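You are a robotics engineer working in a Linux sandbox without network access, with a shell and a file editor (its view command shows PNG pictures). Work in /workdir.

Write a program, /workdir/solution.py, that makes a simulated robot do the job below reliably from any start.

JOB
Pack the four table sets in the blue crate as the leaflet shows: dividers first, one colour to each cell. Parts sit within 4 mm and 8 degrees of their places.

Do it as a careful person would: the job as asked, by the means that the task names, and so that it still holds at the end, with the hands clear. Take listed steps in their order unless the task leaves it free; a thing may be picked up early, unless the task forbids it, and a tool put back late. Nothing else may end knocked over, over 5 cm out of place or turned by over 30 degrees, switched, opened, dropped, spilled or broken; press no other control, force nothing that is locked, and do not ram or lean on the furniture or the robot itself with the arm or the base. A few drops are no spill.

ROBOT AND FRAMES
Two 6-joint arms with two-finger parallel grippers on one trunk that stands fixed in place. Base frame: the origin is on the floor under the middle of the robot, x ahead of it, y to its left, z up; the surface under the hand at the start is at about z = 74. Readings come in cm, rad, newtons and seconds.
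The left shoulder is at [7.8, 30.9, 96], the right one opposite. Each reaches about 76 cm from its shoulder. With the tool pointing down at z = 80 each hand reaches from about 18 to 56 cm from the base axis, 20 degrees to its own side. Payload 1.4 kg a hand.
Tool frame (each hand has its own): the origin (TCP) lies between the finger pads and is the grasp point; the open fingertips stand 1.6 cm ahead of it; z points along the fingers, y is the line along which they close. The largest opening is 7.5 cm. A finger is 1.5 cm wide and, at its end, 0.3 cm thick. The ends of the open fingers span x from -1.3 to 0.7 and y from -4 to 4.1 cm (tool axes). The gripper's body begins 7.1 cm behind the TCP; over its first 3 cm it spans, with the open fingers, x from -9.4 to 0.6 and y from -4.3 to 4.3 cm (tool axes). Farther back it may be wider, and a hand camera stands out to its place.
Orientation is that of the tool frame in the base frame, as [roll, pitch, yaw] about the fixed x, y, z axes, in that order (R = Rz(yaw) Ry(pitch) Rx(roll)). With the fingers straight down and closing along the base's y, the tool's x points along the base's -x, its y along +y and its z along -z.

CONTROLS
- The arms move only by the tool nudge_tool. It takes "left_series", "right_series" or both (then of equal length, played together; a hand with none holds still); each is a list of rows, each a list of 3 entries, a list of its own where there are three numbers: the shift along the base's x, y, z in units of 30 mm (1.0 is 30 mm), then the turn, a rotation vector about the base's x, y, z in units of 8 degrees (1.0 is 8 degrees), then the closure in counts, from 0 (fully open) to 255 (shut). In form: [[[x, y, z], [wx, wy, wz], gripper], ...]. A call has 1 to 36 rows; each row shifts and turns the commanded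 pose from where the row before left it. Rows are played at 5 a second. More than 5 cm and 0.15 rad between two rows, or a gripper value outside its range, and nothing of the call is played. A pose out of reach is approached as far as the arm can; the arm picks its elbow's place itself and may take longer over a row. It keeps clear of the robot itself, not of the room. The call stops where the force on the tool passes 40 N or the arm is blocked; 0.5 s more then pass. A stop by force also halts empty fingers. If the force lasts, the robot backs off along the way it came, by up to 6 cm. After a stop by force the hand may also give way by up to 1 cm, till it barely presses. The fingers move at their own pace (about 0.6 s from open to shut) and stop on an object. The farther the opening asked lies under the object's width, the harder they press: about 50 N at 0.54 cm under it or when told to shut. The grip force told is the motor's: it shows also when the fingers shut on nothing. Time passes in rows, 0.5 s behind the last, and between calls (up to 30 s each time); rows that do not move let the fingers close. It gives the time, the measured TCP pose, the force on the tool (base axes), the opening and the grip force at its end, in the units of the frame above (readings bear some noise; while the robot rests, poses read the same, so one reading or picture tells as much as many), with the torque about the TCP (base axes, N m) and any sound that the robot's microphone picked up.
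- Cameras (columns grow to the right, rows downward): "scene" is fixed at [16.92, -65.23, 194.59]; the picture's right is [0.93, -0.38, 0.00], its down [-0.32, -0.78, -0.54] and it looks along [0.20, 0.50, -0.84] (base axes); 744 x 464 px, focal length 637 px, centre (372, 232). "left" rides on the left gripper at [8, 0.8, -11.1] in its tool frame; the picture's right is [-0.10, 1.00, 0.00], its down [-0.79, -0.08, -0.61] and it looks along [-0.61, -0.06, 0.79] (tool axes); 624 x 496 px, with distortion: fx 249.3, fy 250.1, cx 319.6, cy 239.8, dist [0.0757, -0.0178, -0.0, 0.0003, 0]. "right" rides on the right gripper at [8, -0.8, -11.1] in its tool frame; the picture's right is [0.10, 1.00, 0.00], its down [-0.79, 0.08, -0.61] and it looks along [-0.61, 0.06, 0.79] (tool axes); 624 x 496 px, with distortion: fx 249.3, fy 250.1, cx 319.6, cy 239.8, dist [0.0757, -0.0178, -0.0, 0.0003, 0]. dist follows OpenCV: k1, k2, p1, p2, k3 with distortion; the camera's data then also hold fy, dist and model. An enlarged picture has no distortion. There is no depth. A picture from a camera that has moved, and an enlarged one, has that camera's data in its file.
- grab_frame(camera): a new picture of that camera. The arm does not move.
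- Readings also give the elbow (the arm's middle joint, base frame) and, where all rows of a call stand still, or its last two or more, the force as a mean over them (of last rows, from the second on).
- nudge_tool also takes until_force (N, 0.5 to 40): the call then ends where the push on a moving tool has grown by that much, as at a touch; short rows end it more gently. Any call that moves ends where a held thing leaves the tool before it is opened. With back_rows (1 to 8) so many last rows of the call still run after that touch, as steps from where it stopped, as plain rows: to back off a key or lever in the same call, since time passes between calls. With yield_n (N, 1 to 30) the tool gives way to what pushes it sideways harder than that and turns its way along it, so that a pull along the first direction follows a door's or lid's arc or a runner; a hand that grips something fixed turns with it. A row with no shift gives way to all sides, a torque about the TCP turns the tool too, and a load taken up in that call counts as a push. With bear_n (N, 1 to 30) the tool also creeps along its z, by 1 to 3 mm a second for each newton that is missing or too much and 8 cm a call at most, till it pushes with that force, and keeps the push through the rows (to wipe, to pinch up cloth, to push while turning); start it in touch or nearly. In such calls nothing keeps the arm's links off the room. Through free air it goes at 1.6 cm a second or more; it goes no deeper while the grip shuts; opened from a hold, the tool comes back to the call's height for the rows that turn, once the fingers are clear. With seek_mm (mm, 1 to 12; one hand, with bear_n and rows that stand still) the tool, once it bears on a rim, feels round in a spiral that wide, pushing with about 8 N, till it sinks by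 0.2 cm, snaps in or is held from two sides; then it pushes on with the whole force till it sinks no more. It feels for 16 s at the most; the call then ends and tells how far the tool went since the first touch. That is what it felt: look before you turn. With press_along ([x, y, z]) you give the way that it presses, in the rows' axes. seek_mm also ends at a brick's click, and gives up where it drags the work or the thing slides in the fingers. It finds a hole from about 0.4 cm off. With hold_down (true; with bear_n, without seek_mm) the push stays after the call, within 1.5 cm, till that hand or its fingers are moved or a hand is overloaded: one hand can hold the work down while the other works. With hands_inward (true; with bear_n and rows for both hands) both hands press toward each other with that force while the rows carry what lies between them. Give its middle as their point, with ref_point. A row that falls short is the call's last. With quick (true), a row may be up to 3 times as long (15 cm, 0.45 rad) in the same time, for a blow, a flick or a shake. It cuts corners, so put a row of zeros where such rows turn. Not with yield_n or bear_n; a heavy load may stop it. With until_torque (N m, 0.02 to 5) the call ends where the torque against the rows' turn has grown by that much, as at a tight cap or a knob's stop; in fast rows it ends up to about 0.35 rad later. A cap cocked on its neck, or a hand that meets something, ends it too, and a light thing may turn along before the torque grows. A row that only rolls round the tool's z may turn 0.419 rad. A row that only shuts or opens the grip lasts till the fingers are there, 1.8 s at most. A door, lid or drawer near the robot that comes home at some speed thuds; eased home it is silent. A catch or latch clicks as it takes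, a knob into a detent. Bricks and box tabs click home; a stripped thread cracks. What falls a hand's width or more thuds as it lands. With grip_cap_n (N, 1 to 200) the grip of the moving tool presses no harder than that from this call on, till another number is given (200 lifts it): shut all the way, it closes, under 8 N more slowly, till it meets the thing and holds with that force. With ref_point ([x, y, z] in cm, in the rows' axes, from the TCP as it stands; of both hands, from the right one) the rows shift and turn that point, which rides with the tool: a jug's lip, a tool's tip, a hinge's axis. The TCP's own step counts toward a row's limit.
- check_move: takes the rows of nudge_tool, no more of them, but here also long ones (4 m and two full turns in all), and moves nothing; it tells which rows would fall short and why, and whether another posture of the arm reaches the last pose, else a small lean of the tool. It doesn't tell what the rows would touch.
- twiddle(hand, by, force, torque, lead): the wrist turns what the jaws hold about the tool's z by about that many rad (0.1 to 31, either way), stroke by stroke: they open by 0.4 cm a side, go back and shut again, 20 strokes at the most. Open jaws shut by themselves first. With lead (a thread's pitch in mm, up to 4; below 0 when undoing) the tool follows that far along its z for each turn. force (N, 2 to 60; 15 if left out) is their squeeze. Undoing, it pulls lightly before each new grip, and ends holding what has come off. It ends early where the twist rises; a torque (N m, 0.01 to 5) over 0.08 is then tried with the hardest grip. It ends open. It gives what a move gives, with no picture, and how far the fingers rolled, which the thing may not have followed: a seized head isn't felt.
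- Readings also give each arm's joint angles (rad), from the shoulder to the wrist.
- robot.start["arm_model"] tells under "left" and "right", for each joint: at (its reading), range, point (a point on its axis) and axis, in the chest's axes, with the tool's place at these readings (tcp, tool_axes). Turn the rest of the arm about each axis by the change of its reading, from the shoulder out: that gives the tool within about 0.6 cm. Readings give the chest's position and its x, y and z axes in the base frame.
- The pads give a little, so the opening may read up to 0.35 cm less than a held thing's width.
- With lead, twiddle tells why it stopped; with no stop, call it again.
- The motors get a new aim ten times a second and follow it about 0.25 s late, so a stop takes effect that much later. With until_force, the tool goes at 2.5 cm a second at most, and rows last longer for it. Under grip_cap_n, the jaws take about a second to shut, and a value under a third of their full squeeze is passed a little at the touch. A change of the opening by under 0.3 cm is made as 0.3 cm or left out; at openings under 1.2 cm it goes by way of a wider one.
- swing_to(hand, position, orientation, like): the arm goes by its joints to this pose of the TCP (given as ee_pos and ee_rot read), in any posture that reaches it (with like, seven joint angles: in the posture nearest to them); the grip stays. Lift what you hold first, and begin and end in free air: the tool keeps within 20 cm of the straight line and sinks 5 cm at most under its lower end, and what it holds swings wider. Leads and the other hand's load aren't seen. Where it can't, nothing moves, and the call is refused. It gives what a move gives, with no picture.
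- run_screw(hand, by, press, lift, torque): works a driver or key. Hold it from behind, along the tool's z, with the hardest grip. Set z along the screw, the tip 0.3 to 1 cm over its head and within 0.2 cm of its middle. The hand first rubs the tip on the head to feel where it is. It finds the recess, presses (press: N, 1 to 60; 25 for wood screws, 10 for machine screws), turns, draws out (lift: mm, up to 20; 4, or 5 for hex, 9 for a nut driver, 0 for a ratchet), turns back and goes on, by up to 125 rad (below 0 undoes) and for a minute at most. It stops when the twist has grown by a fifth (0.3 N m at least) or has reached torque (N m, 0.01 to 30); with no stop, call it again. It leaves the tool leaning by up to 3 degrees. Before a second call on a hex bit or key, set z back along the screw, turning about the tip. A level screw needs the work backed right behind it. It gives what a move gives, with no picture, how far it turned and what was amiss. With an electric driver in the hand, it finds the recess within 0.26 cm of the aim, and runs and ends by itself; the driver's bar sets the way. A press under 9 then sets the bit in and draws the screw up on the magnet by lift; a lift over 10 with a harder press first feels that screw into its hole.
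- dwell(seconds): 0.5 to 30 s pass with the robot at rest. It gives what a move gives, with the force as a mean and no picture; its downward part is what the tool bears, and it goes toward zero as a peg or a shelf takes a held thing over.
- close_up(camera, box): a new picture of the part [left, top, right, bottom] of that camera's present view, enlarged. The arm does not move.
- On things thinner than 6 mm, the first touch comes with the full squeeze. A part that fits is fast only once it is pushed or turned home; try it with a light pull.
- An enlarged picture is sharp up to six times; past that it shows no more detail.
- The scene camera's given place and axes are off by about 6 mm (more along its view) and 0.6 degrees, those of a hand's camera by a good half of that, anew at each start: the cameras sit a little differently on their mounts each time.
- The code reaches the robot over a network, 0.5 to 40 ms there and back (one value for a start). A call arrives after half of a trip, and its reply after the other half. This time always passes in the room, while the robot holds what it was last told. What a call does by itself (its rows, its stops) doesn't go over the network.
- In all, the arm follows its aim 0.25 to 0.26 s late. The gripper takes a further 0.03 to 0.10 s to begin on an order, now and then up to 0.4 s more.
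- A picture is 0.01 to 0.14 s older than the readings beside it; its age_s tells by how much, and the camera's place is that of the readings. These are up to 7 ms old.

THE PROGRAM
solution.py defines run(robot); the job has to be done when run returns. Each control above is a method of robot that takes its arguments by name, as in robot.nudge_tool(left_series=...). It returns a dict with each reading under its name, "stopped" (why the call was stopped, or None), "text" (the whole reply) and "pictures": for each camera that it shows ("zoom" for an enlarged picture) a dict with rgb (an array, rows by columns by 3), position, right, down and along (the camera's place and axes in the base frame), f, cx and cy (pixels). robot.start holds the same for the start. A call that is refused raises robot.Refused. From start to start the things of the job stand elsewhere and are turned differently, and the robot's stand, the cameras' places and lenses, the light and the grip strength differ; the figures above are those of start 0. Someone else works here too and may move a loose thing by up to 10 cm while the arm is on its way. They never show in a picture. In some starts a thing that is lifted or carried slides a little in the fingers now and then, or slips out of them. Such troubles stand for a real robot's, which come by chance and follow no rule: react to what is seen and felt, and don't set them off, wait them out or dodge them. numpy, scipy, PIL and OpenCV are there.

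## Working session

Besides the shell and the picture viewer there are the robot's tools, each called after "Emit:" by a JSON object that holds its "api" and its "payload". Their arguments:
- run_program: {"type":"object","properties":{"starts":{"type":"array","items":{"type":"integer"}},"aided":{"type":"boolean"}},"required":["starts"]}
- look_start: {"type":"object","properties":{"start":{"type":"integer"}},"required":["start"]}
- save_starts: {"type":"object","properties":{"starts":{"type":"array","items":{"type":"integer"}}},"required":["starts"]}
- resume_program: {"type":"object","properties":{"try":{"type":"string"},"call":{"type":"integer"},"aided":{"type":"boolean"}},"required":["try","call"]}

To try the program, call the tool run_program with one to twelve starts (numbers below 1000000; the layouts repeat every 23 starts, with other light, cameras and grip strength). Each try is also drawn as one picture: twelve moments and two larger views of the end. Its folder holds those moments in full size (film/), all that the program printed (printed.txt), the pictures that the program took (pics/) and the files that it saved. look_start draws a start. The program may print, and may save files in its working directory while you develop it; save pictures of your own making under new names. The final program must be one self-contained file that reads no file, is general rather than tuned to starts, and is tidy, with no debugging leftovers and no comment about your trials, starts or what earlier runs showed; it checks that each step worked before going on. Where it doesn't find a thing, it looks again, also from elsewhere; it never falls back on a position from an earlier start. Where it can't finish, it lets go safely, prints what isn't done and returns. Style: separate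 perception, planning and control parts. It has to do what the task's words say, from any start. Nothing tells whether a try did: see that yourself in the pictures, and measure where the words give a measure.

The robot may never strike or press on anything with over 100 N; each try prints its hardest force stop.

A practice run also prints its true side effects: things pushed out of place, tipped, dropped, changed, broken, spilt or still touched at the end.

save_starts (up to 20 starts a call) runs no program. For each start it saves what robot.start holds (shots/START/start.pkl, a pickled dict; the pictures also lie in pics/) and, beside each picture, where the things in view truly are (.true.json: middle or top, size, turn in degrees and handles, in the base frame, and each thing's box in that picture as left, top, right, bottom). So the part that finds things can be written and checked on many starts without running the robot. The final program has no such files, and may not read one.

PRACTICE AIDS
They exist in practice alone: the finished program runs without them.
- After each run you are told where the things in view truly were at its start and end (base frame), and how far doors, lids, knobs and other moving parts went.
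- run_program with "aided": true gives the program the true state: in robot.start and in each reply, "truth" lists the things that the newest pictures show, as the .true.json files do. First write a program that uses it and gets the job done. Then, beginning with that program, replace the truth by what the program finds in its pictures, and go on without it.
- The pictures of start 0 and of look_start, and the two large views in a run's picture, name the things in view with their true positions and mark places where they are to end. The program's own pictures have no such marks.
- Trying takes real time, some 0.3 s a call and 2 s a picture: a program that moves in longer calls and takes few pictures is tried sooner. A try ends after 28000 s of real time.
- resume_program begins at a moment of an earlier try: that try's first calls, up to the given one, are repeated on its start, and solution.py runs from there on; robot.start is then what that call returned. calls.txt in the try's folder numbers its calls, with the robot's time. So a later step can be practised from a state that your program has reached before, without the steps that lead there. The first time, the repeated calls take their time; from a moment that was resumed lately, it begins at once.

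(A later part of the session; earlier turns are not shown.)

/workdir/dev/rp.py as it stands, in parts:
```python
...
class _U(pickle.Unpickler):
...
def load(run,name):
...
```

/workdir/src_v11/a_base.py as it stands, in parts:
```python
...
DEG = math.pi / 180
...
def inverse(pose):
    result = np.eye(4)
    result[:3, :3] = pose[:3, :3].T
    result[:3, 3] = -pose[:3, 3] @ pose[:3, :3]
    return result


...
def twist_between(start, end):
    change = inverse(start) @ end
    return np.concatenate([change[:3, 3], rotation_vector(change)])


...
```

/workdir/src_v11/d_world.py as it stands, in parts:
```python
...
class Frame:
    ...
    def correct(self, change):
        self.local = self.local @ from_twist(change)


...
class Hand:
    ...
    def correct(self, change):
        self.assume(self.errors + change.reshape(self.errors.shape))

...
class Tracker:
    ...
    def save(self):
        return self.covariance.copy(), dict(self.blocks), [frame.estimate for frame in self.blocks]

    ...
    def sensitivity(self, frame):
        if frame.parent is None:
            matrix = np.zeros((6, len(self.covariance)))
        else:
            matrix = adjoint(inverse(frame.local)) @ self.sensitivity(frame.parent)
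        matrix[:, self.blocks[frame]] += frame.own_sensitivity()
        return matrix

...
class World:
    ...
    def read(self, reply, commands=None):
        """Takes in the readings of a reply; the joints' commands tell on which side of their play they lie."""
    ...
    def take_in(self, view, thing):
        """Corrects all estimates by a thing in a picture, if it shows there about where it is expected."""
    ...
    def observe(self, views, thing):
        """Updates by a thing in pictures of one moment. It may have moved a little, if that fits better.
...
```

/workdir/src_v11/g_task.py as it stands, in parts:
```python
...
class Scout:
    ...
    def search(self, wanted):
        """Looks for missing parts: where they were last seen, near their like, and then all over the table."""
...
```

```bash
cd /workdir && cat > dev/t57.py <<'E'
import glob,re,numpy as np
np.set_printoptions(precision=1,suppress=True,linewidth=200)
rows=[]
for r in sorted(glob.glob('/workdir/runs/02[5-9]*')+glob.glob('/workdir/runs/03*')):
    L=open(r+'/log.txt').read().split('\n')
    for i,l in enumerate(L):
        m=re.search(r'PICK .spo\d+ (\w+) cost \S+ \[(.*?)\] off (\S+) tilt (\S+) lean (\S+)',l)
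        if not m or m.group(3)!='0.3': continue
        j=i+1; gap=None; d=None; stuck=False; lift=None
        while j<len(L) and 'PICK' not in L[j]:
            if 'grip 0 ->' in L[j] and gap is None: gap=float(L[j].split('->')[1].split()[0])
            elif gap and lift is None and ' move ' in L[j] and float(re.search(r'move . \[(.*?)\]',L[j]).group(1).split()[2])>3: lift=[float(x) for x in re.search(r'miss \[(.*?)\]',L[j]).group(1).split()]
            elif gap and d is None and ' look ' in L[j] and 'd [' in L[j]: d=[float(x) for x in re.search(r'd \[(.*?)\]',L[j]).group(1).split()]
            if 'has stuck' in L[j]: stuck=True
            j+=1
        if gap: rows.append((float(m.group(4)),float(m.group(5)),gap,stuck,d,lift,r[-12:],l.split()[0],m.group(1)[0]))
for key in sorted({x[:2] for x in rows}):
    R=[x for x in rows if x[:2]==key]; D=np.array([x[4] for x in R if x[4] and not x[3]])
    print(key,len(R),'stuck',sum(x[3] for x in R),'gap %.2f±%.2f'%(np.mean([x[2] for x in R]),np.std([x[2] for x in R])),'d',D.mean(0) if len(D) else '',D.std(0) if len(D) else '')
for x in rows:
    if x[0]>=52: print(x)
E
python3 dev/t57.py
```

```text
(6.0, -3.0) 22 stuck 0 gap 0.92±0.01 d [ 0.2 -0.4  1.4 -0.9 -0.1 -0.4] [0.8 2.3 0.8 1.9 0.7 1.5]
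(6.0, 3.0) 4 stuck 0 gap 0.93±0.01 d [ 0.  -2.8  1.8 -1.8 -0.2  2.4] [0.8 2.  1.  1.  0.5 0.6]
(20.0, -3.0) 3 stuck 0 gap 0.93±0.01 d [-0.4  1.5 -0.  -0.7  1.2 -0.4] [0.7 1.8 2.1 1.3 0.5 1. ]
(33.0, -3.0) 16 stuck 0 gap 0.92±0.02 d [ 0.2 -0.3  0.3 -2.  -0.1  0.2] [0.8 2.  3.4 2.  0.5 0.8]
(33.0, 3.0) 5 stuck 0 gap 0.91±0.02 d [-0.7  0.8  1.3  1.3  0.4  0.3] [0.5 2.5 0.5 1.8 0.3 1. ]
(43.0, -3.0) 19 stuck 0 gap 0.92±0.02 d [-0.6 -1.5  0.4 -2.3  0.5  0.4] [0.4 2.7 1.4 1.9 0.3 1.6]
(43.0, 3.0) 8 stuck 0 gap 0.91±0.02 d [-0.4 -1.2  1.5  1.   0.2 -0.2] [0.5 2.4 1.1 1.7 0.3 0.5]
(52.0, -3.0) 14 stuck 1 gap 0.91±0.02 d [-1.  -0.3  0.6 -2.1  0.6  0.9] [0.7 3.9 1.2 2.  0.4 1.1]
(52.0, 3.0) 5 stuck 0 gap 0.91±0.03 d [-0.6 -1.3  0.6  1.   0.4  0.1] [0.6 1.5 0.5 1.2 0.3 0.5]
(62.0, -3.0) 10 stuck 1 gap 0.90±0.04 d [-2.2  1.7 -1.  -1.8  1.1  0.3] [0.7 3.1 1.7 2.2 0.3 0.8]
(62.0, 3.0) 8 stuck 0 gap 0.90±0.03 d [-0.3 -2.2 -0.3 -0.4  0.3 -0.2] [0.5 1.8 0.7 1.5 0.3 0.6]
(70.0, -3.0) 3 stuck 1 gap 0.84±0.06 d [-2.9  5.2 -0.9  1.1  1.5 -0.2] [0.4 0.6 0.1 0.8 0.2 1.8]
(70.0, 3.0) 2 stuck 0 gap 0.90±0.00 d [-1.7  3.1 -0.7  2.7  0.8 -0.4] [1.3 1.8 2.1 1.8 0.7 0.3]
(62.0, -3.0, 0.9, False, [-2.9, 2.4, -0.3, -1.4, 1.5, -0.7], [-0.4, 1.5, 8.4], '025_start145', '551', 'l')
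(52.0, -3.0, 0.87, False, [-2.0, 6.0, 1.2, 0.5, 1.1, 1.4], [0.3, 3.3, 4.3], '025_start145', '626', 'l')
(52.0, -3.0, 0.92, False, [-0.7, 0.5, 2.3, 0.2, 0.0, 0.3], [-0.9, 0.9, 4.3], '025_start149', '713', 'l')
(62.0, 3.0, 0.92, False, [-0.6, -1.6, -0.4, 2.0, 0.6, -0.7], [-1.3, 0.8, -0.5], '025_start159', '513', 'r')
(62.0, 3.0, 0.87, False, [0.2, -4.9, -0.3, -2.5, -0.0, -0.4], [-1.0, 0.7, -1.8], '025_start159', '580', 'r')
(62.0, 3.0, 0.87, False, [-0.2, -4.2, -0.8, -1.6, 0.2, -0.6], [0.8, 0.2, -0.8], '028_start189', '625', 'r')
(62.0, -3.0, 0.93, False, [-0.9, -2.6, -4.8, -5.3, 0.9, -0.6], [-2.0, 0.6, 0.6], '028_start189', '661', 'l')
(52.0, -3.0, 0.91, False, [-1.3, -6.0, 1.3, -6.3, 0.6, -0.1], [-1.2, -0.5, 5.0], '028_start199', '556', 'l')
(62.0, -3.0, 0.92, False, [-1.8, -0.7, -0.1, -2.8, 0.7, 1.3], [-2.0, 0.3, 3.6], '028_start201', '512', 'l')
(52.0, 3.0, 0.92, False, [-0.8, -0.3, 0.5, 1.2, 0.4, 0.9], [-0.2, -0.6, 0.0], '028_start201', '549', 'r')
(52.0, -3.0, 0.92, False, [-1.3, -1.1, -2.4, -3.3, 1.0, 3.2], [-2.3, -0.1, -1.2], '028_start201', '588', 'l')
(52.0, 3.0, 0.92, False, [-0.4, -1.9, -0.1, 0.1, 0.4, 0.0], [-0.9, -1.2, 0.7], '028_start203', '515', 'r')
(52.0, -3.0, 0.92, False, [0.2, -1.9, -1.1, -1.4, 0.0, 1.2], [2.1, 0.1, 0.9], '028_start203', '544', 'l')
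(52.0, -3.0, 0.9, False, [-1.1, 5.6, 0.2, -0.8, 0.5, 1.6], [-0.2, 3.5, 1.1], '028_start206', '557', 'l')
(52.0, 3.0, 0.94, False, [-1.7, -0.8, 0.8, 0.1, 1.0, 0.2], [5.7, -0.7, 3.4], '028_start206', '589', 'r')
(52.0, -3.0, 0.92, False, [-0.3, -2.0, 0.6, -5.1, 0.5, 2.0], [-2.1, 0.6, 5.0], '029_start196', '581', 'l')
(52.0, 3.0, 0.86, False, [-0.5, -3.9, 1.4, 0.4, 0.4, -0.4], [0.1, -0.2, 1.0], '029_start197', '819', 'r')
(52.0, -3.0, 0.92, False, [-1.0, -0.2, 1.1, -0.7, 0.5, -0.4], [1.6, 2.9, 1.7], '030_start212', '601', 'l')
(62.0, 3.0, 0.92, False, [0.3, -2.6, 0.5, -1.3, -0.1, 0.6], [-0.7, 0.5, -1.5], '030_start212', '637', 'r')
(62.0, -3.0, 0.9, False, [-2.7, 2.7, 0.7, 1.4, 1.2, -0.1], [-0.9, 1.1, 3.9], '030_start218', '649', 'l')
(52.0, 3.0, 0.92, False, [0.3, 0.5, 0.2, 3.4, -0.1, -0.3], [-1.3, 0.5, 0.1], '030_start220', '727', 'r')
(62.0, -3.0, 0.9, False, [-2.7, 1.6, 0.2, -2.2, 1.4, 1.1], [-0.5, 1.2, -0.6], '030_start227', '652', 'l')
(62.0, 3.0, 0.93, False, [0.2, 1.1, -0.4, 1.1, 0.0, 0.3], [-0.5, 1.5, -0.1], '030_start227', '688', 'r')
(52.0, -3.0, 0.93, False, [-1.3, -4.9, 1.3, -3.0, 0.8, -0.7], [-1.3, 0.8, -1.8], '030_start227', '736', 'l')
(62.0, 3.0, 0.86, False, [-0.5, -2.6, 0.7, -0.5, 0.3, -0.1], [0.1, -1.2, -0.6], '033_start234', '632', 'r')
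(62.0, -3.0, 0.86, False, [-2.9, 2.5, -0.2, -3.9, 1.5, 1.3], [0.1, -0.2, 5.1], '033_start234', '669', 'l')
(52.0, -3.0, 0.92, False, [-0.4, -3.4, 2.0, -4.5, 0.4, 0.9], [-1.2, 0.8, 3.6], '033_start234', '705', 'l')
(70.0, 3.0, 0.9, False, [-3.0, 4.9, -2.8, 4.4, 1.5, -0.7], [-0.3, -0.7, -0.3], '033_start237', '582', 'r')
(62.0, 3.0, 0.9, False, [-0.1, -2.7, -1.8, -1.5, 0.5, -1.2], [-0.5, 1.0, 4.2], '033_start237', '612', 'l')
(62.0, -3.0, 0.9, False, [-1.9, -1.8, -0.7, -3.3, 0.8, -0.5], [-1.4, 0.9, 0.6], '033_start237', '645', 'l')
(52.0, -3.0, 0.86, False, [0.1, 6.6, 0.5, -1.3, -0.0, 0.9], [-2.2, 1.4, 1.1], '033_start237', '712', 'l')
(70.0, -3.0, 0.85, False, [-2.5, 4.6, -0.8, 0.2, 1.3, -2.0], [0.3, 0.0, 5.9], '033_start241', '538', 'l')
(52.0, -3.0, 0.93, False, [-1.8, -1.4, 0.7, -0.6, 0.9, -0.2], [1.0, 0.1, 7.0], '033_start241', '599', 'l')
(62.0, -3.0, 0.94, True, None, [-8.0, 8.6, -34.4], '033_start246', '557', 'l')
(70.0, -3.0, 0.9, True, None, [-8.4, 9.3, -32.3], '033_start246', '575', 'l')
(52.0, -3.0, 0.88, True, None, [-7.5, 6.5, -24.8], '033_start246', '623', 'l')
(70.0, -3.0, 0.76, False, [-3.3, 5.8, -1.0, 1.9, 1.6, 1.5], [0.5, 0.5, 2.4], '033_start246', '642', 'l')
(62.0, -3.0, 0.8, False, [-2.8, 8.6, -3.0, 0.1, 1.3, 0.2], [-0.5, 1.8, 0.4], '033_start246', '673', 'l')
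(70.0, 3.0, 0.9, False, [-0.4, 1.3, 1.4, 0.9, 0.2, -0.1], [4.6, -1.1, 5.5], '033_start250', '529', 'r')
(62.0, -3.0, 0.9, False, [-1.3, 2.7, -0.4, 1.0, 0.6, 0.4], [1.5, 0.9, 2.0], '033_start250', '591', 'l')
(62.0, 3.0, 0.92, False, [-1.4, -0.2, -0.1, 1.1, 0.8, 0.3], [0.4, 0.3, 1.2], '033_start250', '622', 'r')
(52.0, -3.0, 0.92, False, [-1.5, -2.1, -0.2, -1.2, 1.1, 1.7], [-0.5, 0.1, 0.6], '033_start250', '649', 'l')
```

```bash
cd /workdir && sed -n 1,330p src/d_world.py
```

```text
# ------------------------------------------------------------------------------------------------------
# Tracking: one Kalman filter over the things, the cameras' mounts and the arms' errors
# ------------------------------------------------------------------------------------------------------

class Frame:
    """Something whose pose in its parent's axes is estimated. Without a parent it stands in the room."""

    def __init__(self, local=np.eye(4), parent=None):
        self.local, self.parent = local, parent

    @property
    def pose(self):
        return self.local if self.parent is None else self.parent.pose @ self.local

    @property
    def estimate(self):
        return self.local

    def assume(self, estimate):
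        self.local = estimate

    def own_sensitivity(self):
        return np.eye(6)

    def correct(self, change):
        self.local = self.local @ from_twist(change)


class Thing(Frame):
    def __init__(self, kind, colour, shape=None):
        super().__init__()
        self.kind, self.colour = kind, colour
        self.shape = shape or SHAPES.get(kind) or DIVIDERS[colour]
        self.round = isinstance(self.shape, Vessel)
        self.painted = self.round and colour == 'white'
        self.grasp, self.conviction = None, math.inf

    @property
    def holder(self):
        return self.parent if isinstance(self.parent, Hand) else None

    @property
    def in_crate(self):
        return isinstance(self.parent, Thing)

    @property
    def upright(self):
        return tilt_of(self.pose) < 12 * DEG

    @property
    def middle(self):
        return apply(self.pose, self.shape.middle)

    @property
    def slack_pose(self):
        """The pose in which to take it. A spoon must be plumb to leave its pocket, and level to leave the table."""
        pose = self.pose
        if self.kind != 'spoon' or self.holder:
            return pose
        if not self.upright:
            return pose @ turn('z', math.atan(pose[2, 1] / pose[2, 0]) if abs(pose[2, 0]) > 0.85 else 0)
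        return shift(*apply(pose, 1.5 * Z) - 1.5 * Z) @ turn('z', math.atan2(pose[1, 0], pose[0, 0]))

    def outline(self, eye):
        """The edges by which it is told. The rim of a held cup lies in the hand's shadow, and is not enough."""
        outline = self.shape.outline(eye)
        return joined([outline, self.shape.silhouette(eye)]) if self.kind == 'cup' and self.holder else outline

    @property
    def foreshortened(self):
        """A held spoon points away from the hand's camera, which can hardly tell how far down it hangs."""
        return self.kind == 'spoon' and bool(self.holder)

    def model_error(self, eye):
        """How far a sighting from some place may be off."""
        depth = np.append(0.015 * self.foreshortened * (self.shape.middle - eye), 0 * Z)
        return Tracker.MODEL_ERROR + np.outer(depth, depth)

    def __str__(self):
        return f'{self.colour} {self.kind}'


class OpenJaws(Shape):
    """The open fingers, by which a hand's camera sees how it sits on its mount."""

    def __init__(self):
        super().__init__([solid.corners + sign * FULL_GAP / 2 * Y
                          for sign, finger in FINGERS.items() for solid in finger.solids])

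    def outline(self, eye):
        outline = super().outline(eye)
        return part_of(outline, (outline.points[:, ::2] > -4.2).all(axis=1))


class Hand:
    """The true tool. Each joint is off its reading by an offset, its gearing, sag, play and a slow drift.

    The arm's footing, its parent, is off so that the TCP reads right in the middle posture."""
    USUAL = np.array([[0, 10, 0, 0, 0, 0], [0] * 6, [0, 1.2, 0, 5, 5, 0],
                      [-2.5, -1.3, -0.5, -0.5, -1, -1], [0] * 6]) / 1000
    DEVIATIONS = np.array([[10, 15, 15, 60, 30, 50], [5] * 6, [0, 2, 3, 8, 15, 0], [1] * 6, [2] * 6]) / 1000
    MIDDLE = np.array([0, 0.5, 1.6, 1.05, 1.57, 0])

    def __init__(self, name):
        self.name, self.errors, self.local = name, None, None
        self.reading, self.play, self.gap, self.grip_force = self.MIDDLE, np.zeros(6), FULL_GAP, 0.0
        self.assume(self.USUAL)
        lean = turn('y', -1 * DEG)
        self.parent = Frame(moved(lean, (tool_at(name, self.MIDDLE) - lean @ self.local)[:3, 3]))

    @property
    def pose(self):
        return self.parent.local @ self.local

    @property
    def empty(self):
        """Whether the fingers are shut on nothing."""
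        return self.gap < 0.08

    def causes(self, q):
        torques = gravity_torques(self.name, q) - (0, 9, 5, 0, 0, 0)
        return np.array([np.ones(6), q - self.MIDDLE, torques, self.play, np.ones(6)])

    def excess(self, q):
        """How far the true joints lie beyond their readings."""
        return (self.errors * self.causes(q)).sum(axis=0)

    @property
    def estimate(self):
        return self.errors

    def assume(self, estimate):
        self.errors = estimate
        self.local = tool_at(self.name, self.reading + self.excess(self.reading))

    def correct(self, change):
        self.assume(self.errors + change.reshape(self.errors.shape))

    def own_sensitivity(self):
        return np.tile(tool_jacobian(self.name, self.reading), len(self.errors)) * self.causes(self.reading).ravel()

    def rates(self, point):
        """How a point that rides with the tool moves through the room for a turn of each joint."""
        return self.pose[:3, :3] @ adjoint(shift(*-point))[:3] @ tool_jacobian(self.name, self.reading)

    def reading_for(self, pose):
        """The joint readings at which the tool truly has a pose."""
        q = joints_for(self.name, inverse(self.parent.local) @ pose)
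        return q - self.excess(q - self.errors[0])

    def head(self, tool, gap, fingers=FINGERS):
        """The two fingers, the palm and the camera for a pose of the tool, as (pose, shape) pairs."""
        return ([(tool @ shift(y=sign * gap / 2), shape) for sign, shape in fingers.items()]
                + [(tool, PALM), (tool, HAND_CAMERA[self.name])])

    def bodies(self, q, gap, fingers=FINGERS):
        """The arm's head and its three links at the readings q."""
        *links, tool = (self.parent.local @ frame for frame in link_frames(self.name, q + self.excess(q)))
        return self.head(tool, gap, fingers) + list(zip(links, ARM_LINKS))


class Tracker:
    MODEL_ERROR = spread_of(0.025, 0.002)

    def __init__(self):
        self.blocks, self.covariance = {}, np.zeros((0, 0))

    def restart(self, frame, spread):
        """Forgets what was known of a frame's errors."""
        if frame not in self.blocks:
            self.blocks[frame] = slice(len(self.covariance), len(self.covariance) + len(spread))
            self.covariance = np.pad(self.covariance, (0, len(spread)))
        self.covariance[self.blocks[frame]] = self.covariance[:, self.blocks[frame]] = 0
        self.loosen(frame, spread)

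    def loosen(self, frame, spread):
        self.covariance[self.blocks[frame], self.blocks[frame]] += spread

    def turn(self, frame, change):
        """Changes a frame's pose, and keeps what is known of its errors."""
        frame.local, block, matrix = frame.local @ change, self.blocks[frame], adjoint(inverse(change))
        self.covariance[block] = matrix @ self.covariance[block]
        self.covariance[:, block] = self.covariance[:, block] @ matrix.T

    def leave_behind(self, frame):
        """A frame that stays where another one is now, and takes over all that is known of that place."""
        place = Frame(frame.local, frame.parent)
        self.blocks[place] = self.blocks.pop(frame)
        return place

    def save(self):
        return self.covariance.copy(), dict(self.blocks), [frame.estimate for frame in self.blocks]

    def restore(self, saved):
        self.covariance, self.blocks = saved[0].copy(), dict(saved[1])
        for frame, estimate in zip(self.blocks, saved[2]):
            frame.assume(estimate)

    def drift(self, hand, travel):
        """Lets a hand's drift wander as its joints travel."""
        kept = math.exp(-travel / 0.6)
        rows = np.arange(self.blocks[hand].stop - 6, self.blocks[hand].stop)
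        self.covariance[rows] *= kept
        self.covariance[:, rows] *= kept
        self.covariance[rows, rows] += (1 - kept ** 2) * Hand.DEVIATIONS[-1] ** 2

    def sensitivity(self, frame):
        if frame.parent is None:
            matrix = np.zeros((6, len(self.covariance)))
        else:
            matrix = adjoint(inverse(frame.local)) @ self.sensitivity(frame.parent)
        matrix[:, self.blocks[frame]] += frame.own_sensitivity()
        return matrix

    def pin(self, frame, doubt):
        """Takes in that a frame's origin is where it is believed to be, give or take some doubt."""
        matrix = self.sensitivity(frame)[:3]
        lever = self.covariance @ matrix.T
        self.covariance -= lever @ np.linalg.solve(matrix @ lever + doubt ** 2 * np.eye(3), lever.T)

    def relation(self, camera, thing):
        """A thing's pose in a camera's axes, its spread, and its sensitivity to the filter's state."""
        pose = inverse(camera.pose) @ thing.pose
        matrix = self.sensitivity(thing) - adjoint(inverse(pose)) @ self.sensitivity(camera)
        return pose, matrix @ self.covariance @ matrix.T + thing.model_error(inverse(pose)[:3, 3]), matrix

    def absorb(self, camera, thing, sighting):
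        """Corrects all frames by a sighting; after a large correction, once more from there."""
        for _ in range(2):
            pose, spread, matrix = self.relation(camera, thing)
            damping = np.linalg.inv(np.eye(6) + sighting.information @ spread)
            lever = self.covariance @ matrix.T
            change = lever @ damping @ (sighting.information @ twist_between(pose, sighting.pose) + sighting.pull)
            for frame, block in self.blocks.items():
                frame.correct(change[block])
            if np.linalg.norm(matrix[:3] @ change) < 1.0:
                break
        self.covariance -= lever @ damping @ sighting.information @ lever.T
        self.covariance = (self.covariance + self.covariance.T) / 2


Find = namedtuple('Find', 'support kind colour pose fallen')


class World:
    """What is known of the robot and of the things on the table."""
    GOOD, SURE, SURPRISE = 0.55, 0.82, 30

    def __init__(self, start):
        self.tracker, self.things, self.crate = Tracker(), [], Thing('crate', 'blue')
        self.mishaps = []
        self.hands = {name: Hand(name) for name in HANDS}
        for hand in self.hands.values():
            self.tracker.restart(hand.parent, spread_of(10.0, (0.005, 0.008, 0.001)))
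            self.tracker.restart(hand, np.diag(Hand.DEVIATIONS.ravel() ** 2))
            self.tracker.pin(hand, 0.2)
        self.read(start)
        self.cameras = {}
        for name, picture in start['pictures'].items():
            pose, hand = shift(*picture['position']), self.hands.get(name)
            axes = np.column_stack([picture[axis] for axis in ('right', 'down', 'along')])
            pose[:3, :3] = Rotation.from_matrix(axes).as_matrix()
            self.cameras[name] = Frame(inverse(tool_at(name, hand.reading)) @ pose if hand else pose, hand)
            self.tracker.restart(self.cameras[name], spread_of((0.35, 0.35, 0.6), 0.007) if hand
                                 else spread_of((0.7, 0.7, 1.3), 0.012))
        self.trays = Frame(), Frame()
        for carrier in (*self.trays, self.crate):
            self.tracker.restart(carrier, spread_of(0, 0))
        self.jaws = {name: Thing('jaws', 'dark', OpenJaws()) for name in HANDS}
        for name, jaws in self.jaws.items():
            jaws.parent = self.hands[name]
            self.tracker.restart(jaws, spread_of(0.04, 0.005))
        self.blank = self.tracker.save()

    def forget(self):
        """Forgets all that pictures have told."""
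        self.things = []
        self.tracker.restore(self.blank)

    def read(self, reply, commands=None):
        """Takes in the readings of a reply; the joints' commands tell on which side of their play they lie."""
        for name, hand in self.hands.items():
            pose = shift(*reply[f'{name}_ee_pos'])
            pose[:3, :3] = Rotation.from_euler('xyz', reply[f'{name}_ee_rot']).as_matrix()
            reading = np.delete(np.array(reply[f'{name}_joint angles'], float), 2)
            weights = np.repeat([1 / 0.01, 1 / 0.001], 3)
            rows = np.vstack([tool_jacobian(name, reading) * weights[:, None], np.eye(6) / 0.001])
            misfit = np.append(twist_between(tool_at(name, reading), pose) * weights, np.zeros(6))
            reading += np.linalg.lstsq(rows, misfit, rcond=None)[0]
            if commands:
                self.tracker.drift(hand, np.linalg.norm(reading - hand.reading))
                hand.play = np.clip((commands[hand] - reading) / (0.002, 0.01, 0.01, 0.008, 0.008, 0.008), -1, 1)
            hand.reading = reading
            hand.gap, hand.grip_force = reply[f'{name}_finger_gap'], reply[f'{name}_finger_force']
            hand.assume(hand.errors)

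    def put(self, thing, pose, spread, parent=None):
        """Believes a thing to be at a pose in the room from now on, and to move with a parent."""
        thing.parent, thing.local = parent, pose if parent is None else inverse(parent.pose) @ pose
        self.tracker.restart(thing, spread)
        if thing not in self.things:
            self.things.append(thing)

    def carrier_at(self, point):
        """What a thing that rests at a point moves with: the crate, or the tray on that side of it."""
        x, y, _ = apply(inverse(self.crate.pose), point)
        return self.crate if max(abs(x), abs(y)) < Crate.HALF else self.trays[int(y > 0)]

    def drag(self, carrier, point, vector, doubt):
        """Believes a tray or the crate to have been dragged at a point, by a vector give or take some doubt."""
        carrier.local = moved(carrier.local, vector)
        self.tracker.loosen(carrier, spread_of((doubt, doubt, 0), (0, 0, doubt / 20),
                                               inverse(carrier.local) @ shift(*point)))

    def unsettle(self):
        """Trusts what is known a little less, as is fitting after a surprise."""
        for hand in self.hands.values():
            self.tracker.loosen(hand, np.diag((Hand.DEVIATIONS.ravel() / 8) ** 2))
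        for carrier, side in zip((*self.trays, self.crate), (-1, 1, 0)):
            self.drag(carrier, self.crate.middle + 32 * side * Y, 0 * Z, 0.3)

    def shake(self, point):
        """Doubts where the parts stand that are near a point at which something has fallen."""
        for thing in self.things:
            if thing.round and not thing.holder and np.linalg.norm((thing.middle - point)[:2]) < 13:
                self.tracker.loosen(thing, resting_spread(thing.pose, 0.3, 0))

    def of_kind(self, kind, colour=None):
```

```bash
cd /workdir && python3 - <<'E'
import json,glob,collections
c=collections.Counter()
for f in glob.glob('shots/*/pics/*scene.true.json'):
    T=json.load(open(f)); T=T.get('things') if isinstance(T,dict) else T
    for x in T:
        if 'spoon' in x['name']: c[x.get('tilt')]+=1
print(c)
E
grep -h -o "spo.*tilt [0-9.]*/[0-9]*" runs/01*/log.txt runs/02*/log.txt | grep -o "tilt [0-9.]*/[0-9]*$" | sort | uniq -c | sort -rn | head
```

```text
Counter({2: 165})
     14 tilt 1/1
      8 tilt 2/2
      8 tilt 0/0
      4 tilt 0/1
      3 tilt 2/1
      3 tilt 1/0
      1 tilt 63/17
      1 tilt 4/0
      1 tilt 2/9
```

```bash
cd /workdir && sed -n 330,600p src/d_world.py
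```

```text
    def of_kind(self, kind, colour=None):
        return [thing for thing in self.things if thing.kind == kind and colour in (None, thing.colour)]

    def missing(self, wanted):
        """What is not known of the wanted numbers for each kind and colour."""
        return wanted - Counter((thing.kind, thing.colour) for thing in self.things)

    @property
    def loads(self):
        return [thing for thing in self.things if thing.holder]

    def load_of(self, hand):
        return next((thing for thing in self.loads if thing.holder is hand), None)

    def other(self, hand):
        return next(other for other in self.hands.values() if other is not hand)

    def view(self, camera, picture):
        """A picture that was taken just now."""
        bodies = [body for hand in self.hands.values() for body in hand.bodies(hand.reading, hand.gap, FINGER_COVERS)
                  if body[1] is not HAND_CAMERA.get(camera)]
        pose = self.cameras[camera].pose
        return View(camera, picture, pose, triangles_from(pose, bodies + [(np.eye(4), TRUNK)]))

    def blockers(self, view, thing, pose):
        """The triangles that may hide a thing at a pose, both in a camera's axes."""
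        middle, bodies = apply(pose, thing.shape.middle), []
        for other in self.things:
            centre = apply(inverse(view.pose) @ other.pose, other.shape.middle)
            nearest = middle * np.clip(centre @ middle / (middle @ middle), 0, 1)
            if other is not thing and np.linalg.norm(centre - nearest) < other.shape.radius + thing.shape.radius:
                bodies.append((other.pose, other.shape))
        return np.concatenate([view.robot, triangles_from(view.pose, bodies)])

    def see_jaws(self, view):
        """Corrects a hand camera's mount by the open fingers in its picture."""
        jaws = self.jaws[view.camera]
        expected, spread, _ = self.tracker.relation(self.cameras[view.camera], jaws)
        sighting = fit_outline(view, jaws, expected, spread, np.zeros((0, 3, 3)))
        if sighting and sighting.quality > self.GOOD:
            self.tracker.absorb(self.cameras[view.camera], jaws, sighting)
            view.pose = self.cameras[view.camera].pose

    def fit(self, view, thing, expected, spread):
        """Fits a thing near a pose in the camera's axes. None if too little of it shows."""
        if not view.contains(apply(expected, thing.shape.cloud[::10])).any():
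            return None
        blockers = self.blockers(view, thing, expected)
        sighting, starts = fit_outline(view, thing, expected, spread, blockers), []
        if sighting is None:
            return None
        if is_wide(spread) and (sighting.quality < self.SURE or thing is self.crate):
            search = ColourSearch(view, thing, expected[2, 3], view.mask_of(view.robot))
            starts += list(search.near(expected, spread)[:10 if thing is self.crate else 1])
        if thing.foreshortened and spread[2, 2] > 0.05:
            starts += [expected @ shift(z=-slide) for slide in (0.6, 1.2, 1.8)]
        others = [fit_outline(view, thing, expected, spread, blockers, start) for start in starts]
        return max([sighting, *filter(None, others)],
                   key=lambda fit: (fit.quality - 0.4) * fit.count - 0.1 * fit.surprise)

    def take_in(self, view, thing):
        """Corrects all estimates by a thing in a picture, if it shows there about where it is expected."""
        view.pose = self.cameras[view.camera].pose
        expected, spread, _ = self.tracker.relation(self.cameras[view.camera], thing)
        sighting = self.fit(view, thing, expected, spread)
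        needed = self.SURE if thing is self.crate and is_wide(spread / 3) else self.GOOD
        if sighting and sighting.quality > needed and sighting.surprise < self.SURPRISE:
            self.tracker.absorb(self.cameras[view.camera], thing, sighting)
            view.pose = self.cameras[view.camera].pose

    def agreement(self, views, thing):
        """How many points of a thing's outline lie on edges, and how many should show, as it is now believed to be."""
        matched = shown = 0
        for view in views:
            view.pose = self.cameras[view.camera].pose
            sighting = self.fit(view, thing, inverse(view.pose) @ thing.pose, 3 * Tracker.MODEL_ERROR)
            if sighting:
                matched += sighting.count * sighting.quality * ramp(sighting.surprise, 40, 10)
                shown += sighting.count
        return matched, shown

    def observe(self, views, thing):
        """Updates by a thing in pictures of one moment. It may have moved a little, if that fits better.

        True if it was found, False if not, None if no picture shows its place."""
        if thing.holder:
            slack = held_spread(thing, thing.local)
            creep = slack / 100
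        elif not thing.upright:
            slack, creep = loose_spread(thing.shape, 0.4), loose_spread(thing.shape, 0.04)
        else:
            spin, wobble = SPIN_DOUBT[thing.kind], TIP_DOUBT[thing.kind]
            rise, tip = (0.4, 0.08) if thing.in_crate else (0.05, wobble)
            slack = resting_spread(thing.pose, 0.5, spin, rise, tip)
            creep = resting_spread(thing.pose, 0.05, spin / 10, 0, wobble / 3)
        before, best = self.tracker.save(), (-math.inf,)
        needed = 0.64 if thing.kind == 'spoon' and thing.in_crate else self.GOOD
        for share, first in itertools.product((0, 1), range(len(views))):
            self.tracker.restore(before)
            self.tracker.loosen(thing, slack if share else creep)
            for view in views[first:] + views[:first]:
                self.take_in(view, thing)
            matched, shown = self.agreement(views, thing)
            score = matched - 0.4 * shown - share * (0.05 * shown + 5)
            if score > best[0]:
                best = score, self.tracker.save(), matched > needed * shown if shown else None
            if matched >= (0.96 if thing.foreshortened else 0.85) * shown:
                break
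        self.tracker.restore(best[1])
        return best[2]

    def miscoloured(self, views, thing):
        """Whether pictures show, in a thing's place, its like from a set of the other colour."""
        colours = []
        for view in views:
            pose = inverse(view.pose) @ thing.pose
            colours.extend(surface_colours(view, thing, pose, self.blockers(view, thing, pose)))
        if len(colours) < 30:
            return False
        green = colour_share(np.array(colours), 'green').mean()
        return green < 0.05 if thing.colour == 'green' else green > 0.3

    def candidates(self, view, thing):
        """Poses in the room at which a picture may show a thing standing, apart from the other known things."""
        known = [(other.pose, other.shape) for other in self.things if other not in (thing, self.crate)]
        hidden = view.mask_of(np.concatenate([view.robot, triangles_from(view.pose, known)]))
        search = ColourSearch(view, thing, 1.15 * (view.pose[2, 3] - TRAY_Z - 4), hidden)
        spread = resting_spread(np.eye(4), 0.5, SPIN_DOUBT[thing.kind], 0.1, 0.02)
        for pose in search.standing(view.pose, TRAY_Z, STANDING_YAWS[thing.kind]):
            sighting = fit_outline(view, thing, pose, spread, self.blockers(view, thing, pose))
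            if sighting and sighting.quality > self.GOOD:
                yield stood_at(TRAY_Z, view.pose @ sighting.pose, view.pose[:3, 3])

    def support(self, views, thing, pose, freedom, spread):
        """How well several pictures agree that a thing is near a pose, and the pose that they agree on.

        That one may differ from the given pose by freedom, and what each picture shows by spread."""
        information, pull, votes = np.linalg.inv(freedom), np.zeros(6), []
        for view in views:
            sighting = self.fit(view, thing, inverse(view.pose) @ pose, spread)
            if sighting is None:
                continue
            shown = sighting.count / len(thing.shape.outline(inverse(sighting.pose)[:3, 3]).points)
            colours = surface_colours(view, thing, sighting.pose, self.blockers(view, thing, sighting.pose))
            filled = colour_share(colours, thing.colour).mean() if len(colours) else 0.5
            votes.append(shown * max(-0.3, min(sighting.quality - 0.015 * sighting.surprise, filled + 0.2) - 0.5))
            if votes[-1] > 0:
                weight = np.linalg.solve(np.eye(6) + sighting.information @ spread, sighting.information)
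                information += weight
                pull += weight @ twist_between(pose, view.pose @ sighting.pose)
        return sum(votes) - 0.7 * max(votes + [0]), pose @ from_twist(np.linalg.solve(information, pull))

    def standing_finds(self, views, kind, colour):
        thing = Thing(kind, colour)
        for pose in apart(np.array([pose for view in views for pose in self.candidates(view, thing)]), 0.7, 20):
            support, pose = self.support(views, thing, pose, resting_spread(pose, 1.0, SPIN_DOUBT[kind]),
                                         resting_spread(pose, 0.35, SPIN_DOUBT[kind], 0.25, 0.025))
            yield Find(support, kind, colour, pose, False)

    def fallen_finds(self, views, kind, colour, centre):
        thing = Thing(kind, colour)
        for pose in LooseSearch(views, thing, self.things, centre).candidates(ATTITUDES[kind]):
            for size in (0.3, 0.15, 0.15):
                spread = loose_spread(thing.shape, size)
                support, pose = self.support(views, thing, pose, 9 * spread, spread)
            yield Find(support - 0.15, kind, colour, pose, True)

    def discover(self, views, wanted, centre=None):
        """Adds missing parts that several pictures show standing on a tray, or else lying anyhow near a centre."""
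        finds = []
        for kind, colour in self.missing(wanted):
            finds += self.standing_finds(views, kind, colour)
            if centre is not None:
                finds += self.fallen_finds(views, kind, colour, centre)
        for support, kind, colour, pose, fallen in sorted(finds, key=lambda find: -find.support):
            thing, clash = Thing(kind, colour), mistakable if fallen else overlap
            if (support > 0.2 and self.missing(wanted)[kind, colour] and math.dist(pose[:3, 3], self.crate.middle) < 68
                    and not any(clash(thing, pose, other) for other in self.things)):
                spread = (loose_spread(thing.shape, 0.25) if fallen
                          else resting_spread(pose, 0.4, SPIN_DOUBT[kind], 0.05, TIP_DOUBT[kind]))
                self.put(thing, pose, spread, self.carrier_at(pose[:3, 3]))
                thing.conviction = 2.0 if fallen and not thing.round else math.inf

    def reconsider(self, view, thing):
        """Weighs whether a part that has fallen is really the other way round, if a picture can tell."""
        pose = inverse(view.pose) @ thing.pose
        across, along, _ = abs(unit(inverse(pose)[:3, 3] - thing.shape.middle))
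        if thing.conviction > 40 or (across > 0.5 if thing.kind == 'spoon' else along < 0.5):
            return
        reversal, spread = REVERSALS[thing.kind], loose_spread(thing.shape, 0.1)
        sightings = [self.fit(view, thing, option, spread) for option in (pose, pose @ reversal)]
        if all(sightings):
            misses, reversed_misses = ((1 - sighting.quality) * sighting.count + sighting.surprise / 4
                                       for sighting in sightings)
            thing.conviction += reversed_misses - misses
        if thing.conviction < 0:
            thing.conviction = 2 - thing.conviction
            self.tracker.turn(thing, reversal)

    def crate_candidates(self, view):
        """Poses in the room at which a picture may show the crate, turned as little as can be from how it stood."""
        search = ColourSearch(view, self.crate, view.pose[2, 3] - TABLE_Z, view.mask_of(view.robot))
        return [max((view.pose @ pose @ turn('z', quarter * 90 * DEG) for quarter in range(4)),
                    key=lambda turned: turned[:3, 0] @ self.crate.pose[:3, 0])
                for pose in search.standing(view.pose, TABLE_Z, STANDING_YAWS['crate'])]

    def discover_crate(self, view):
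        """Finds the crate in a picture that shows most of it. True if that worked."""
        tip = 0.1 if view.camera in HANDS else 0.02
        for pose in self.crate_candidates(view):
            sighting = self.fit(view, self.crate, inverse(view.pose) @ pose, spread_of(2.5, (tip, tip, 0.07)))
            if sighting and sighting.quality > self.SURE and sighting.count > 125:
                pose = stood_at(TABLE_Z, view.pose @ sighting.pose, view.pose[:3, 3])
                self.put(self.crate, pose, resting_spread(pose, 5.0, 0.1, 0.05))
                self.tracker.absorb(self.cameras[view.camera], self.crate, sighting)
                return self.observe([view], self.crate)
        return False


STANDING_YAWS = {'crate': (-45 * DEG, 45 * DEG), 'divider': (65 * DEG, 115 * DEG), 'spoon': (-10 * DEG, 10 * DEG),
                 'dish': (0, 0), 'bowl': (0, 0), 'cup': (0, 0)}
# How a part that has fallen tends to lie, and the turns after which it looks nearly the same.
ATTITUDES = {'divider': [turn('x', 90 * DEG)], 'spoon': [turn('y', 86 * DEG), turn('y', -90 * DEG)],
             **{kind: [turn('x', angle * DEG) for angle in (0, 15, side)]
                for kind, side in (('dish', 30), ('bowl', 50), ('cup', 86))}}
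REVERSALS = {'divider': shift(z=4.2) @ turn('x', math.pi), 'spoon': turn('z', math.pi)}
SPIN_DOUBT = {'crate': 0.03, 'divider': 0.03, 'spoon': 0.1, 'dish': 0.002, 'bowl': 0.002, 'cup': 0.002}
TIP_DOUBT = {'crate': 0.001, 'divider': 0.03, 'spoon': 0.05, 'dish': 0.003, 'bowl': 0.003, 'cup': 0.003}
# How a part that is let go settles off its aim: sideways, about the vertical, in height and in tilt.
SETTLING = {'divider': (0.04, 0.003, 0.02, 0.002), 'spoon': (0.06, 0.08, 0.02, 0.03), 'dish': (0.2, 0, 0.02, 0.002),
            'bowl': (0.2, 0, 0.03, 0.005), 'cup': (0.2, 0, 0.04, 0.015)}


def is_wide(spread):
    """Whether a pose is so doubtful that an outline may settle on the wrong edges."""
    return np.trace(spread[:3, :3]) > 0.6


def held_spread(thing, local):
    """How a thing may sit otherwise between the fingers. A flat one can only slide and turn along their pads."""
    side, twist = {'divider': (0.015, 0.002), 'spoon': (0.08, 0.03)}.get(thing.kind, (0.15, 0.08))
    return spread_of((0.4, side, 0.4), (twist, 0.08, min(twist, 0.04)), inverse(local) @ shift(z=0.7))


def triangles_from(camera, bodies):
    """The triangles of (pose, shape) pairs in a camera's axes."""
    return np.concatenate([np.zeros((0, 3, 3))]
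                          + [apply(inverse(camera) @ pose, shape.triangles) for pose, shape in bodies])


def stood_at(height, pose, eye):
    """A seen pose, set upright and slid along its line of sight to a height."""
    ray = pose[:3, 3] - eye
    return shift(*eye + ray * (height - eye[2]) / ray[2]) @ turn('z', math.atan2(pose[1, 0], pose[0, 0]))


def mistakable(thing, pose, other):
    """Whether a thing at a pose would have much of its brim where another part has its own."""
    if other.kind not in BRIMS:
        return False
    distances, _ = KDTree(apply(other.pose, BRIMS[other.kind])).query(apply(pose, BRIMS[thing.kind]))
    return np.median(distances) < 0.9


def overlap(thing, pose, other):
    """Whether a thing at a pose would stand where another one is."""
    def covers(shape, frame, point):
        return (abs(apply(inverse(frame), point)[:2]) < shape.corners[:, :2].max(axis=0) + 1.0).all()
    return covers(other.shape, other.pose, pose[:3, 3]) or covers(thing.shape, pose, other.pose[:3, 3])
```

```bash
cd /workdir && cat dev/rp.py; grep -n "def resting_spread" -A12 src/*.py; grep -n "def spread_of" -A8 src/a_base.py
```

```text
exec(open('/workdir/dev/h.py').read())
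class _U(pickle.Unpickler):
    def find_class(s,m,n):
        return globals()[n] if n in globals() and not m.startswith(('numpy','scipy','coll')) else super().find_class(m,n)
def load(run,name):
    run='/workdir/runs/'+run
    w,vs,extra=_U(open(f'{run}/{name}.pkl','rb')).load()
    for t in w.things: t.shape=SHAPES.get(t.kind) or DIVIDERS[t.colour]
    for t in w.things: vars(t).setdefault('conviction',math.inf)
    vars(w).setdefault('mishaps',[])
    files=sorted(glob.glob(run+'/pics/*zoom.png'),key=lambda f:int(f.split('/')[-1].split('_')[0])); V=[]
    for k,n,cam,pose,robot in vs:
        v=View(cam,loadpic(files[k]),pose,robot); v.n=n; V.append(v)
    return w,V,extra
def overlay(w,view,k=1,gain=1.3,extra=[]):
    it=[]
    for t,P,c in [(t,t.pose,(255,0,255)) for t in w.things]+[(t,P,(0,255,255)) for t,P in extra]:
        pose=inverse(view.pose)@P
        o=visible_outline(view,t,pose,w.blockers(view,t,pose)); it.append((apply(pose,o.points),c,''))
    im=draw(view,it,k,gain); cv2.putText(im,str(getattr(view,'n','')),(5,20),0,.7,(0,255,255),2); return im
def CUP(wall,rim=(2.75,5.65)): SHAPES['cup']=Vessel(wall,rim)
src/c_perception.py:417:def resting_spread(pose, slide, spin, rise=0.02, tip=0.002):
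src/c_perception.py-418-    """The spread of a thing that rests on a level surface."""
src/c_perception.py-419-    return spread_of((slide, slide, rise), (tip, tip, spin), inverse(moved(pose, -pose[:3, 3])))
src/c_perception.py-420-
src/c_perception.py-421-
src/c_perception.py-422-def loose_spread(shape, size):
src/c_perception.py-423-    """The spread of a thing whose every point may be off by some size."""
src/c_perception.py-424-    sides = np.ptp(shape.corners, axis=0)
src/c_perception.py-425-    turns = 3 * size / np.sqrt(sides @ sides - sides ** 2) * (1, 1, not isinstance(shape, Vessel))
src/c_perception.py-426-    return spread_of(size, turns, shift(*shape.middle))
src/c_perception.py-427-
src/c_perception.py-428-
src/c_perception.py-429-def adjoint(pose):
```

```bash
cd /workdir && grep -n "def spread_of" -A8 src/c_perception.py; cat > dev/t58.py <<'E'
exec(open('/workdir/dev/rp.py').read())
import re
def W(r,n):
    w,vs,extra=_U(open(f'{r}/w{n:03d}.pkl','rb')).load(); return w,extra[0]
rows=[]
for r in sorted(glob.glob('/workdir/runs/02[89]*')+glob.glob('/workdir/runs/03*')):
    L=open(r+'/log.txt').read().split('\n')
    for i,l in enumerate(L):
        m=re.search(r'PICK .spo\d+ (\w+) cost \S+ \[(.*?)\] off (\S+) tilt (\S+) lean (\S+)',l)
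        if not m or m.group(3)!='0.3': continue
        j=i+1; gap=None; pre=None; post=[]; stuck=False
        while j<len(L) and 'PICK' not in L[j]:
            if 'grip 0 ->' in L[j] and gap is None: gap=float(L[j].split('->')[1].split()[0])
            elif ' grip ' in L[j] and gap: stuck='has stuck' in L[j+2]; break
            elif ' look ' in L[j] and 'd [' in L[j]:
                if gap: post.append(int(L[j].split()[0]))
                else: pre=int(L[j].split()[0])
            j+=1
        if not gap or (len(post)<2 and not stuck): continue
        w,V,ex=load(r.split('/')[-1],'w%03d'%pre); t=ex[0]; h=w.hands[m.group(1)]
        if t.in_crate or not t.upright: continue
        w.observe(V,w.crate)
        for o,v in itertools.product(w.things,V):
            if o not in (t,w.crate): w.take_in(v,o)
        w.observe(V,t)
        A=inverse(h.pose)@t.pose; lean=twist_between(t.slack_pose,t.pose)[3:5]
        M=w.tracker.sensitivity(t)[3:4]; P=w.tracker.covariance; sd=np.sqrt(M@P@M.T)[0,0]
        ch=(P@M.T/(M@P@M.T+(0.7*DEG)**2)*-lean[0]).ravel()
        for f,b in w.tracker.blocks.items(): f.correct(ch[b])
        D=twist_between(A,inverse(h.pose)@t.pose)
        if stuck: d=np.full(6,np.nan)
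        else:
            w1,t1=W(r,post[0]); w2,t2=W(r,post[-1]); d=twist_between(t1.local,t2.local)
        head=lambda d:10*(d[1]-10.2*d[3])
        rows.append((float(m.group(4)),gap,*(lean/DEG),sd/DEG,head(d),d[3]/DEG,head(d-D),(d-D)[3]/DEG,d[4]/DEG,d[5]/DEG,float(m.group(5)),head(D)))
R=np.array(rows); np.save('/workdir/dev/t58.npy',R)
np.set_printoptions(precision=1,suppress=True,linewidth=200)
print('tilt gap leanx leany sd | headA rxA | headB rxB | ry rz')
for t in np.unique(R[:,0]):
    S=R[R[:,0]==t]; print(t,len(S),np.nanmean(S[:,2:11],0),np.nanstd(S[:,2:11],0))
print(R[np.isnan(R[:,5])]*(1,100,*[1]*11)); print(R[R[:,1]<0.88]*(1,100,*[1]*11))
E
time python3 dev/t58.py
```

```text
411:def spread_of(shifts, turns, about=np.eye(4)):
412-    """The covariance of a twist, from the deviations along and about the axes of the frame `about`."""
413-    root = adjoint(about) * np.concatenate([np.broadcast_to(shifts, 3), np.broadcast_to(turns, 3)])
414-    return root @ root.T + 1e-10 * np.eye(6)
415-
416-
417-def resting_spread(pose, slide, spin, rise=0.02, tip=0.002):
418-    """The spread of a thing that rests on a level surface."""
419-    return spread_of((slide, slide, rise), (tip, tip, spin), inverse(moved(pose, -pose[:3, 3])))
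tilt gap leanx leany sd | headA rxA | headB rxB | ry rz
6.0 19 [ 1.2  2.5  0.4  1.2 -1.5  0.8 -1.2 -0.1  0.1] [1.9 1.  0.1 1.9 1.9 1.5 1.6 0.8 2. ]
20.0 3 [ 0.7  1.7  0.5  3.1 -0.9  2.9 -0.7  1.  -0.1] [1.  0.7 0.1 1.3 1.2 1.  1.1 0.5 1.4]
33.0 7 [ 0.9  3.1  0.6  2.  -0.7  1.3 -0.2  0.1  0.7] [2.7 0.8 0.1 3.3 3.  1.7 1.8 0.7 1. ]
43.0 18 [ 2.   3.6  0.5  1.8 -2.4  0.6 -1.5  0.5  0.4] [1.9 1.2 0.2 3.2 2.2 2.8 1.5 0.3 1.6]
52.0 17 [ 2.1  3.2  0.6  1.7 -1.4  0.7 -0.7  0.4  0.6] [2.7 1.  0.2 4.3 2.5 3.5 1.6 0.4 1. ]
62.0 14 [ 1.3  3.   0.6  2.6 -1.3  2.  -0.6  0.8  0.1] [1.9 0.6 0.2 3.6 2.1 3.2 1.2 0.5 0.8]
70.0 5 [-0.3  3.2  0.7  0.7  1.9  1.3  1.   1.2 -0.3] [3.7 0.8 0.2 3.2 1.6 3.2 1.2 0.6 1.1]
[[62.  94.   1.7  1.8  0.8  nan  nan  nan  nan  nan  nan -3.   1. ]
 [70.  90.   6.1  4.2  1.2  nan  nan  nan  nan  nan  nan -3.   0.2]
 [52.  88.   9.4  3.4  1.   nan  nan  nan  nan  nan  nan -3.   5. ]]
[[62.  87.   1.6  3.1  0.8 -1.  -1.7 -1.8 -0.8  0.5 -1.5  3.   0.8]
 [43.  87.   0.1  2.1  0.4 -3.3 -0.3 -3.3 -0.3 -0.1 -0.4  3.   0. ]
 [52.  86.   1.3  2.8  0.9 -4.5  0.4 -5.1  1.1  0.3 -0.3  3.   0.7]
 [62.  86.   0.9  3.   0.7 -1.6 -0.5 -2.  -0.1  0.2  0.4  3.   0.4]
 [62.  86.   3.6  4.5  0.9  9.  -3.8  7.  -1.6  1.5  1.1 -3.   2. ]
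 [52.  86.   1.   3.8  0.7  8.8 -1.4  8.1 -0.9 -0.2  0.7 -3.   0.7]
 [70.  85.   0.   3.1  0.6  3.5  0.5  3.5  0.5  1.3 -1.6 -3.   0. ]
 [70.  76.  -4.   4.2  0.8  3.6  1.9  5.2 -0.2  1.5  1.3 -3.  -1.5]
 [62.  80.  -1.7  3.1  0.7  7.4  1.3  8.3  0.5  1.4  1.2 -3.  -0.9]
 [43.  86.   1.2  5.   0.4  5.7 -5.2  5.2 -4.9  0.   1.1 -3.   0.5]]
real	0m19.834s
user	0m17.293s
sys	0m0.620s
```

```bash
cd /workdir && sed -e 's/(0.7\*DEG)/(0.15*DEG)/' dev/t58.py > dev/t58b.py && cat >> dev/t58b.py <<'E'
for s in (-3,3):
    S=R[(R[:,11]==s)&~np.isnan(R[:,5])]
    print(s,len(S),'lean x',S[:,2].mean(),'fit rx on lean',np.polyfit(S[:,2],S[:,6],1).round(2).tolist(),'rms A',np.sqrt((S[:,5:7]**2).mean(0)),'B',np.sqrt((S[:,7:9]**2).mean(0)),'mean B',S[:,7:9].mean(0))
E
python3 dev/t58b.py | grep -v "^ *\["
```

```text
tilt gap leanx leany sd | headA rxA | headB rxB | ry rz
6.0 19 [ 1.2  2.5  0.4  1.2 -1.5 -0.2 -0.5 -0.1  0.1] [1.9 1.  0.1 1.9 1.9 1.4 1.  0.8 2. ]
20.0 3 [ 0.7  1.7  0.5  3.1 -0.9  2.4 -0.3  1.  -0.1] [1.  0.7 0.1 1.3 1.2 0.6 0.7 0.5 1.4]
33.0 7 [ 0.9  3.1  0.6  2.  -0.7  0.6  0.2  0.1  0.7] [2.7 0.8 0.1 3.3 3.  2.2 0.7 0.7 1. ]
43.0 18 [ 2.   3.6  0.5  1.8 -2.4 -0.6 -0.5  0.5  0.4] [1.9 1.2 0.2 3.2 2.2 2.8 1.1 0.3 1.6]
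52.0 17 [ 2.1  3.2  0.6  1.7 -1.4 -0.2  0.   0.4  0.6] [2.7 1.  0.2 4.3 2.5 3.4 0.9 0.4 1. ]
62.0 14 [ 1.3  3.   0.6  2.6 -1.3  1.4 -0.   0.8  0.1] [1.9 0.6 0.2 3.6 2.1 3.1 0.5 0.5 0.8]
70.0 5 [-0.3  3.2  0.7  0.7  1.9  1.9  0.1  1.2 -0.3] [3.7 0.8 0.2 3.2 1.6 3.2 1.1 0.6 1.1]
-3 60 lean x 1.7567719100763315 fit rx on lean [-0.98, -0.24] rms A [4.  2.9] B [2.9 1. ] mean B [ 0.8 -0.4]
3 20 lean x -0.15919135750344443 fit rx on lean [-1.0, 0.21] rms A [2.7 2.1] B [2.6 1. ] mean B [-1.5  0.2]
```

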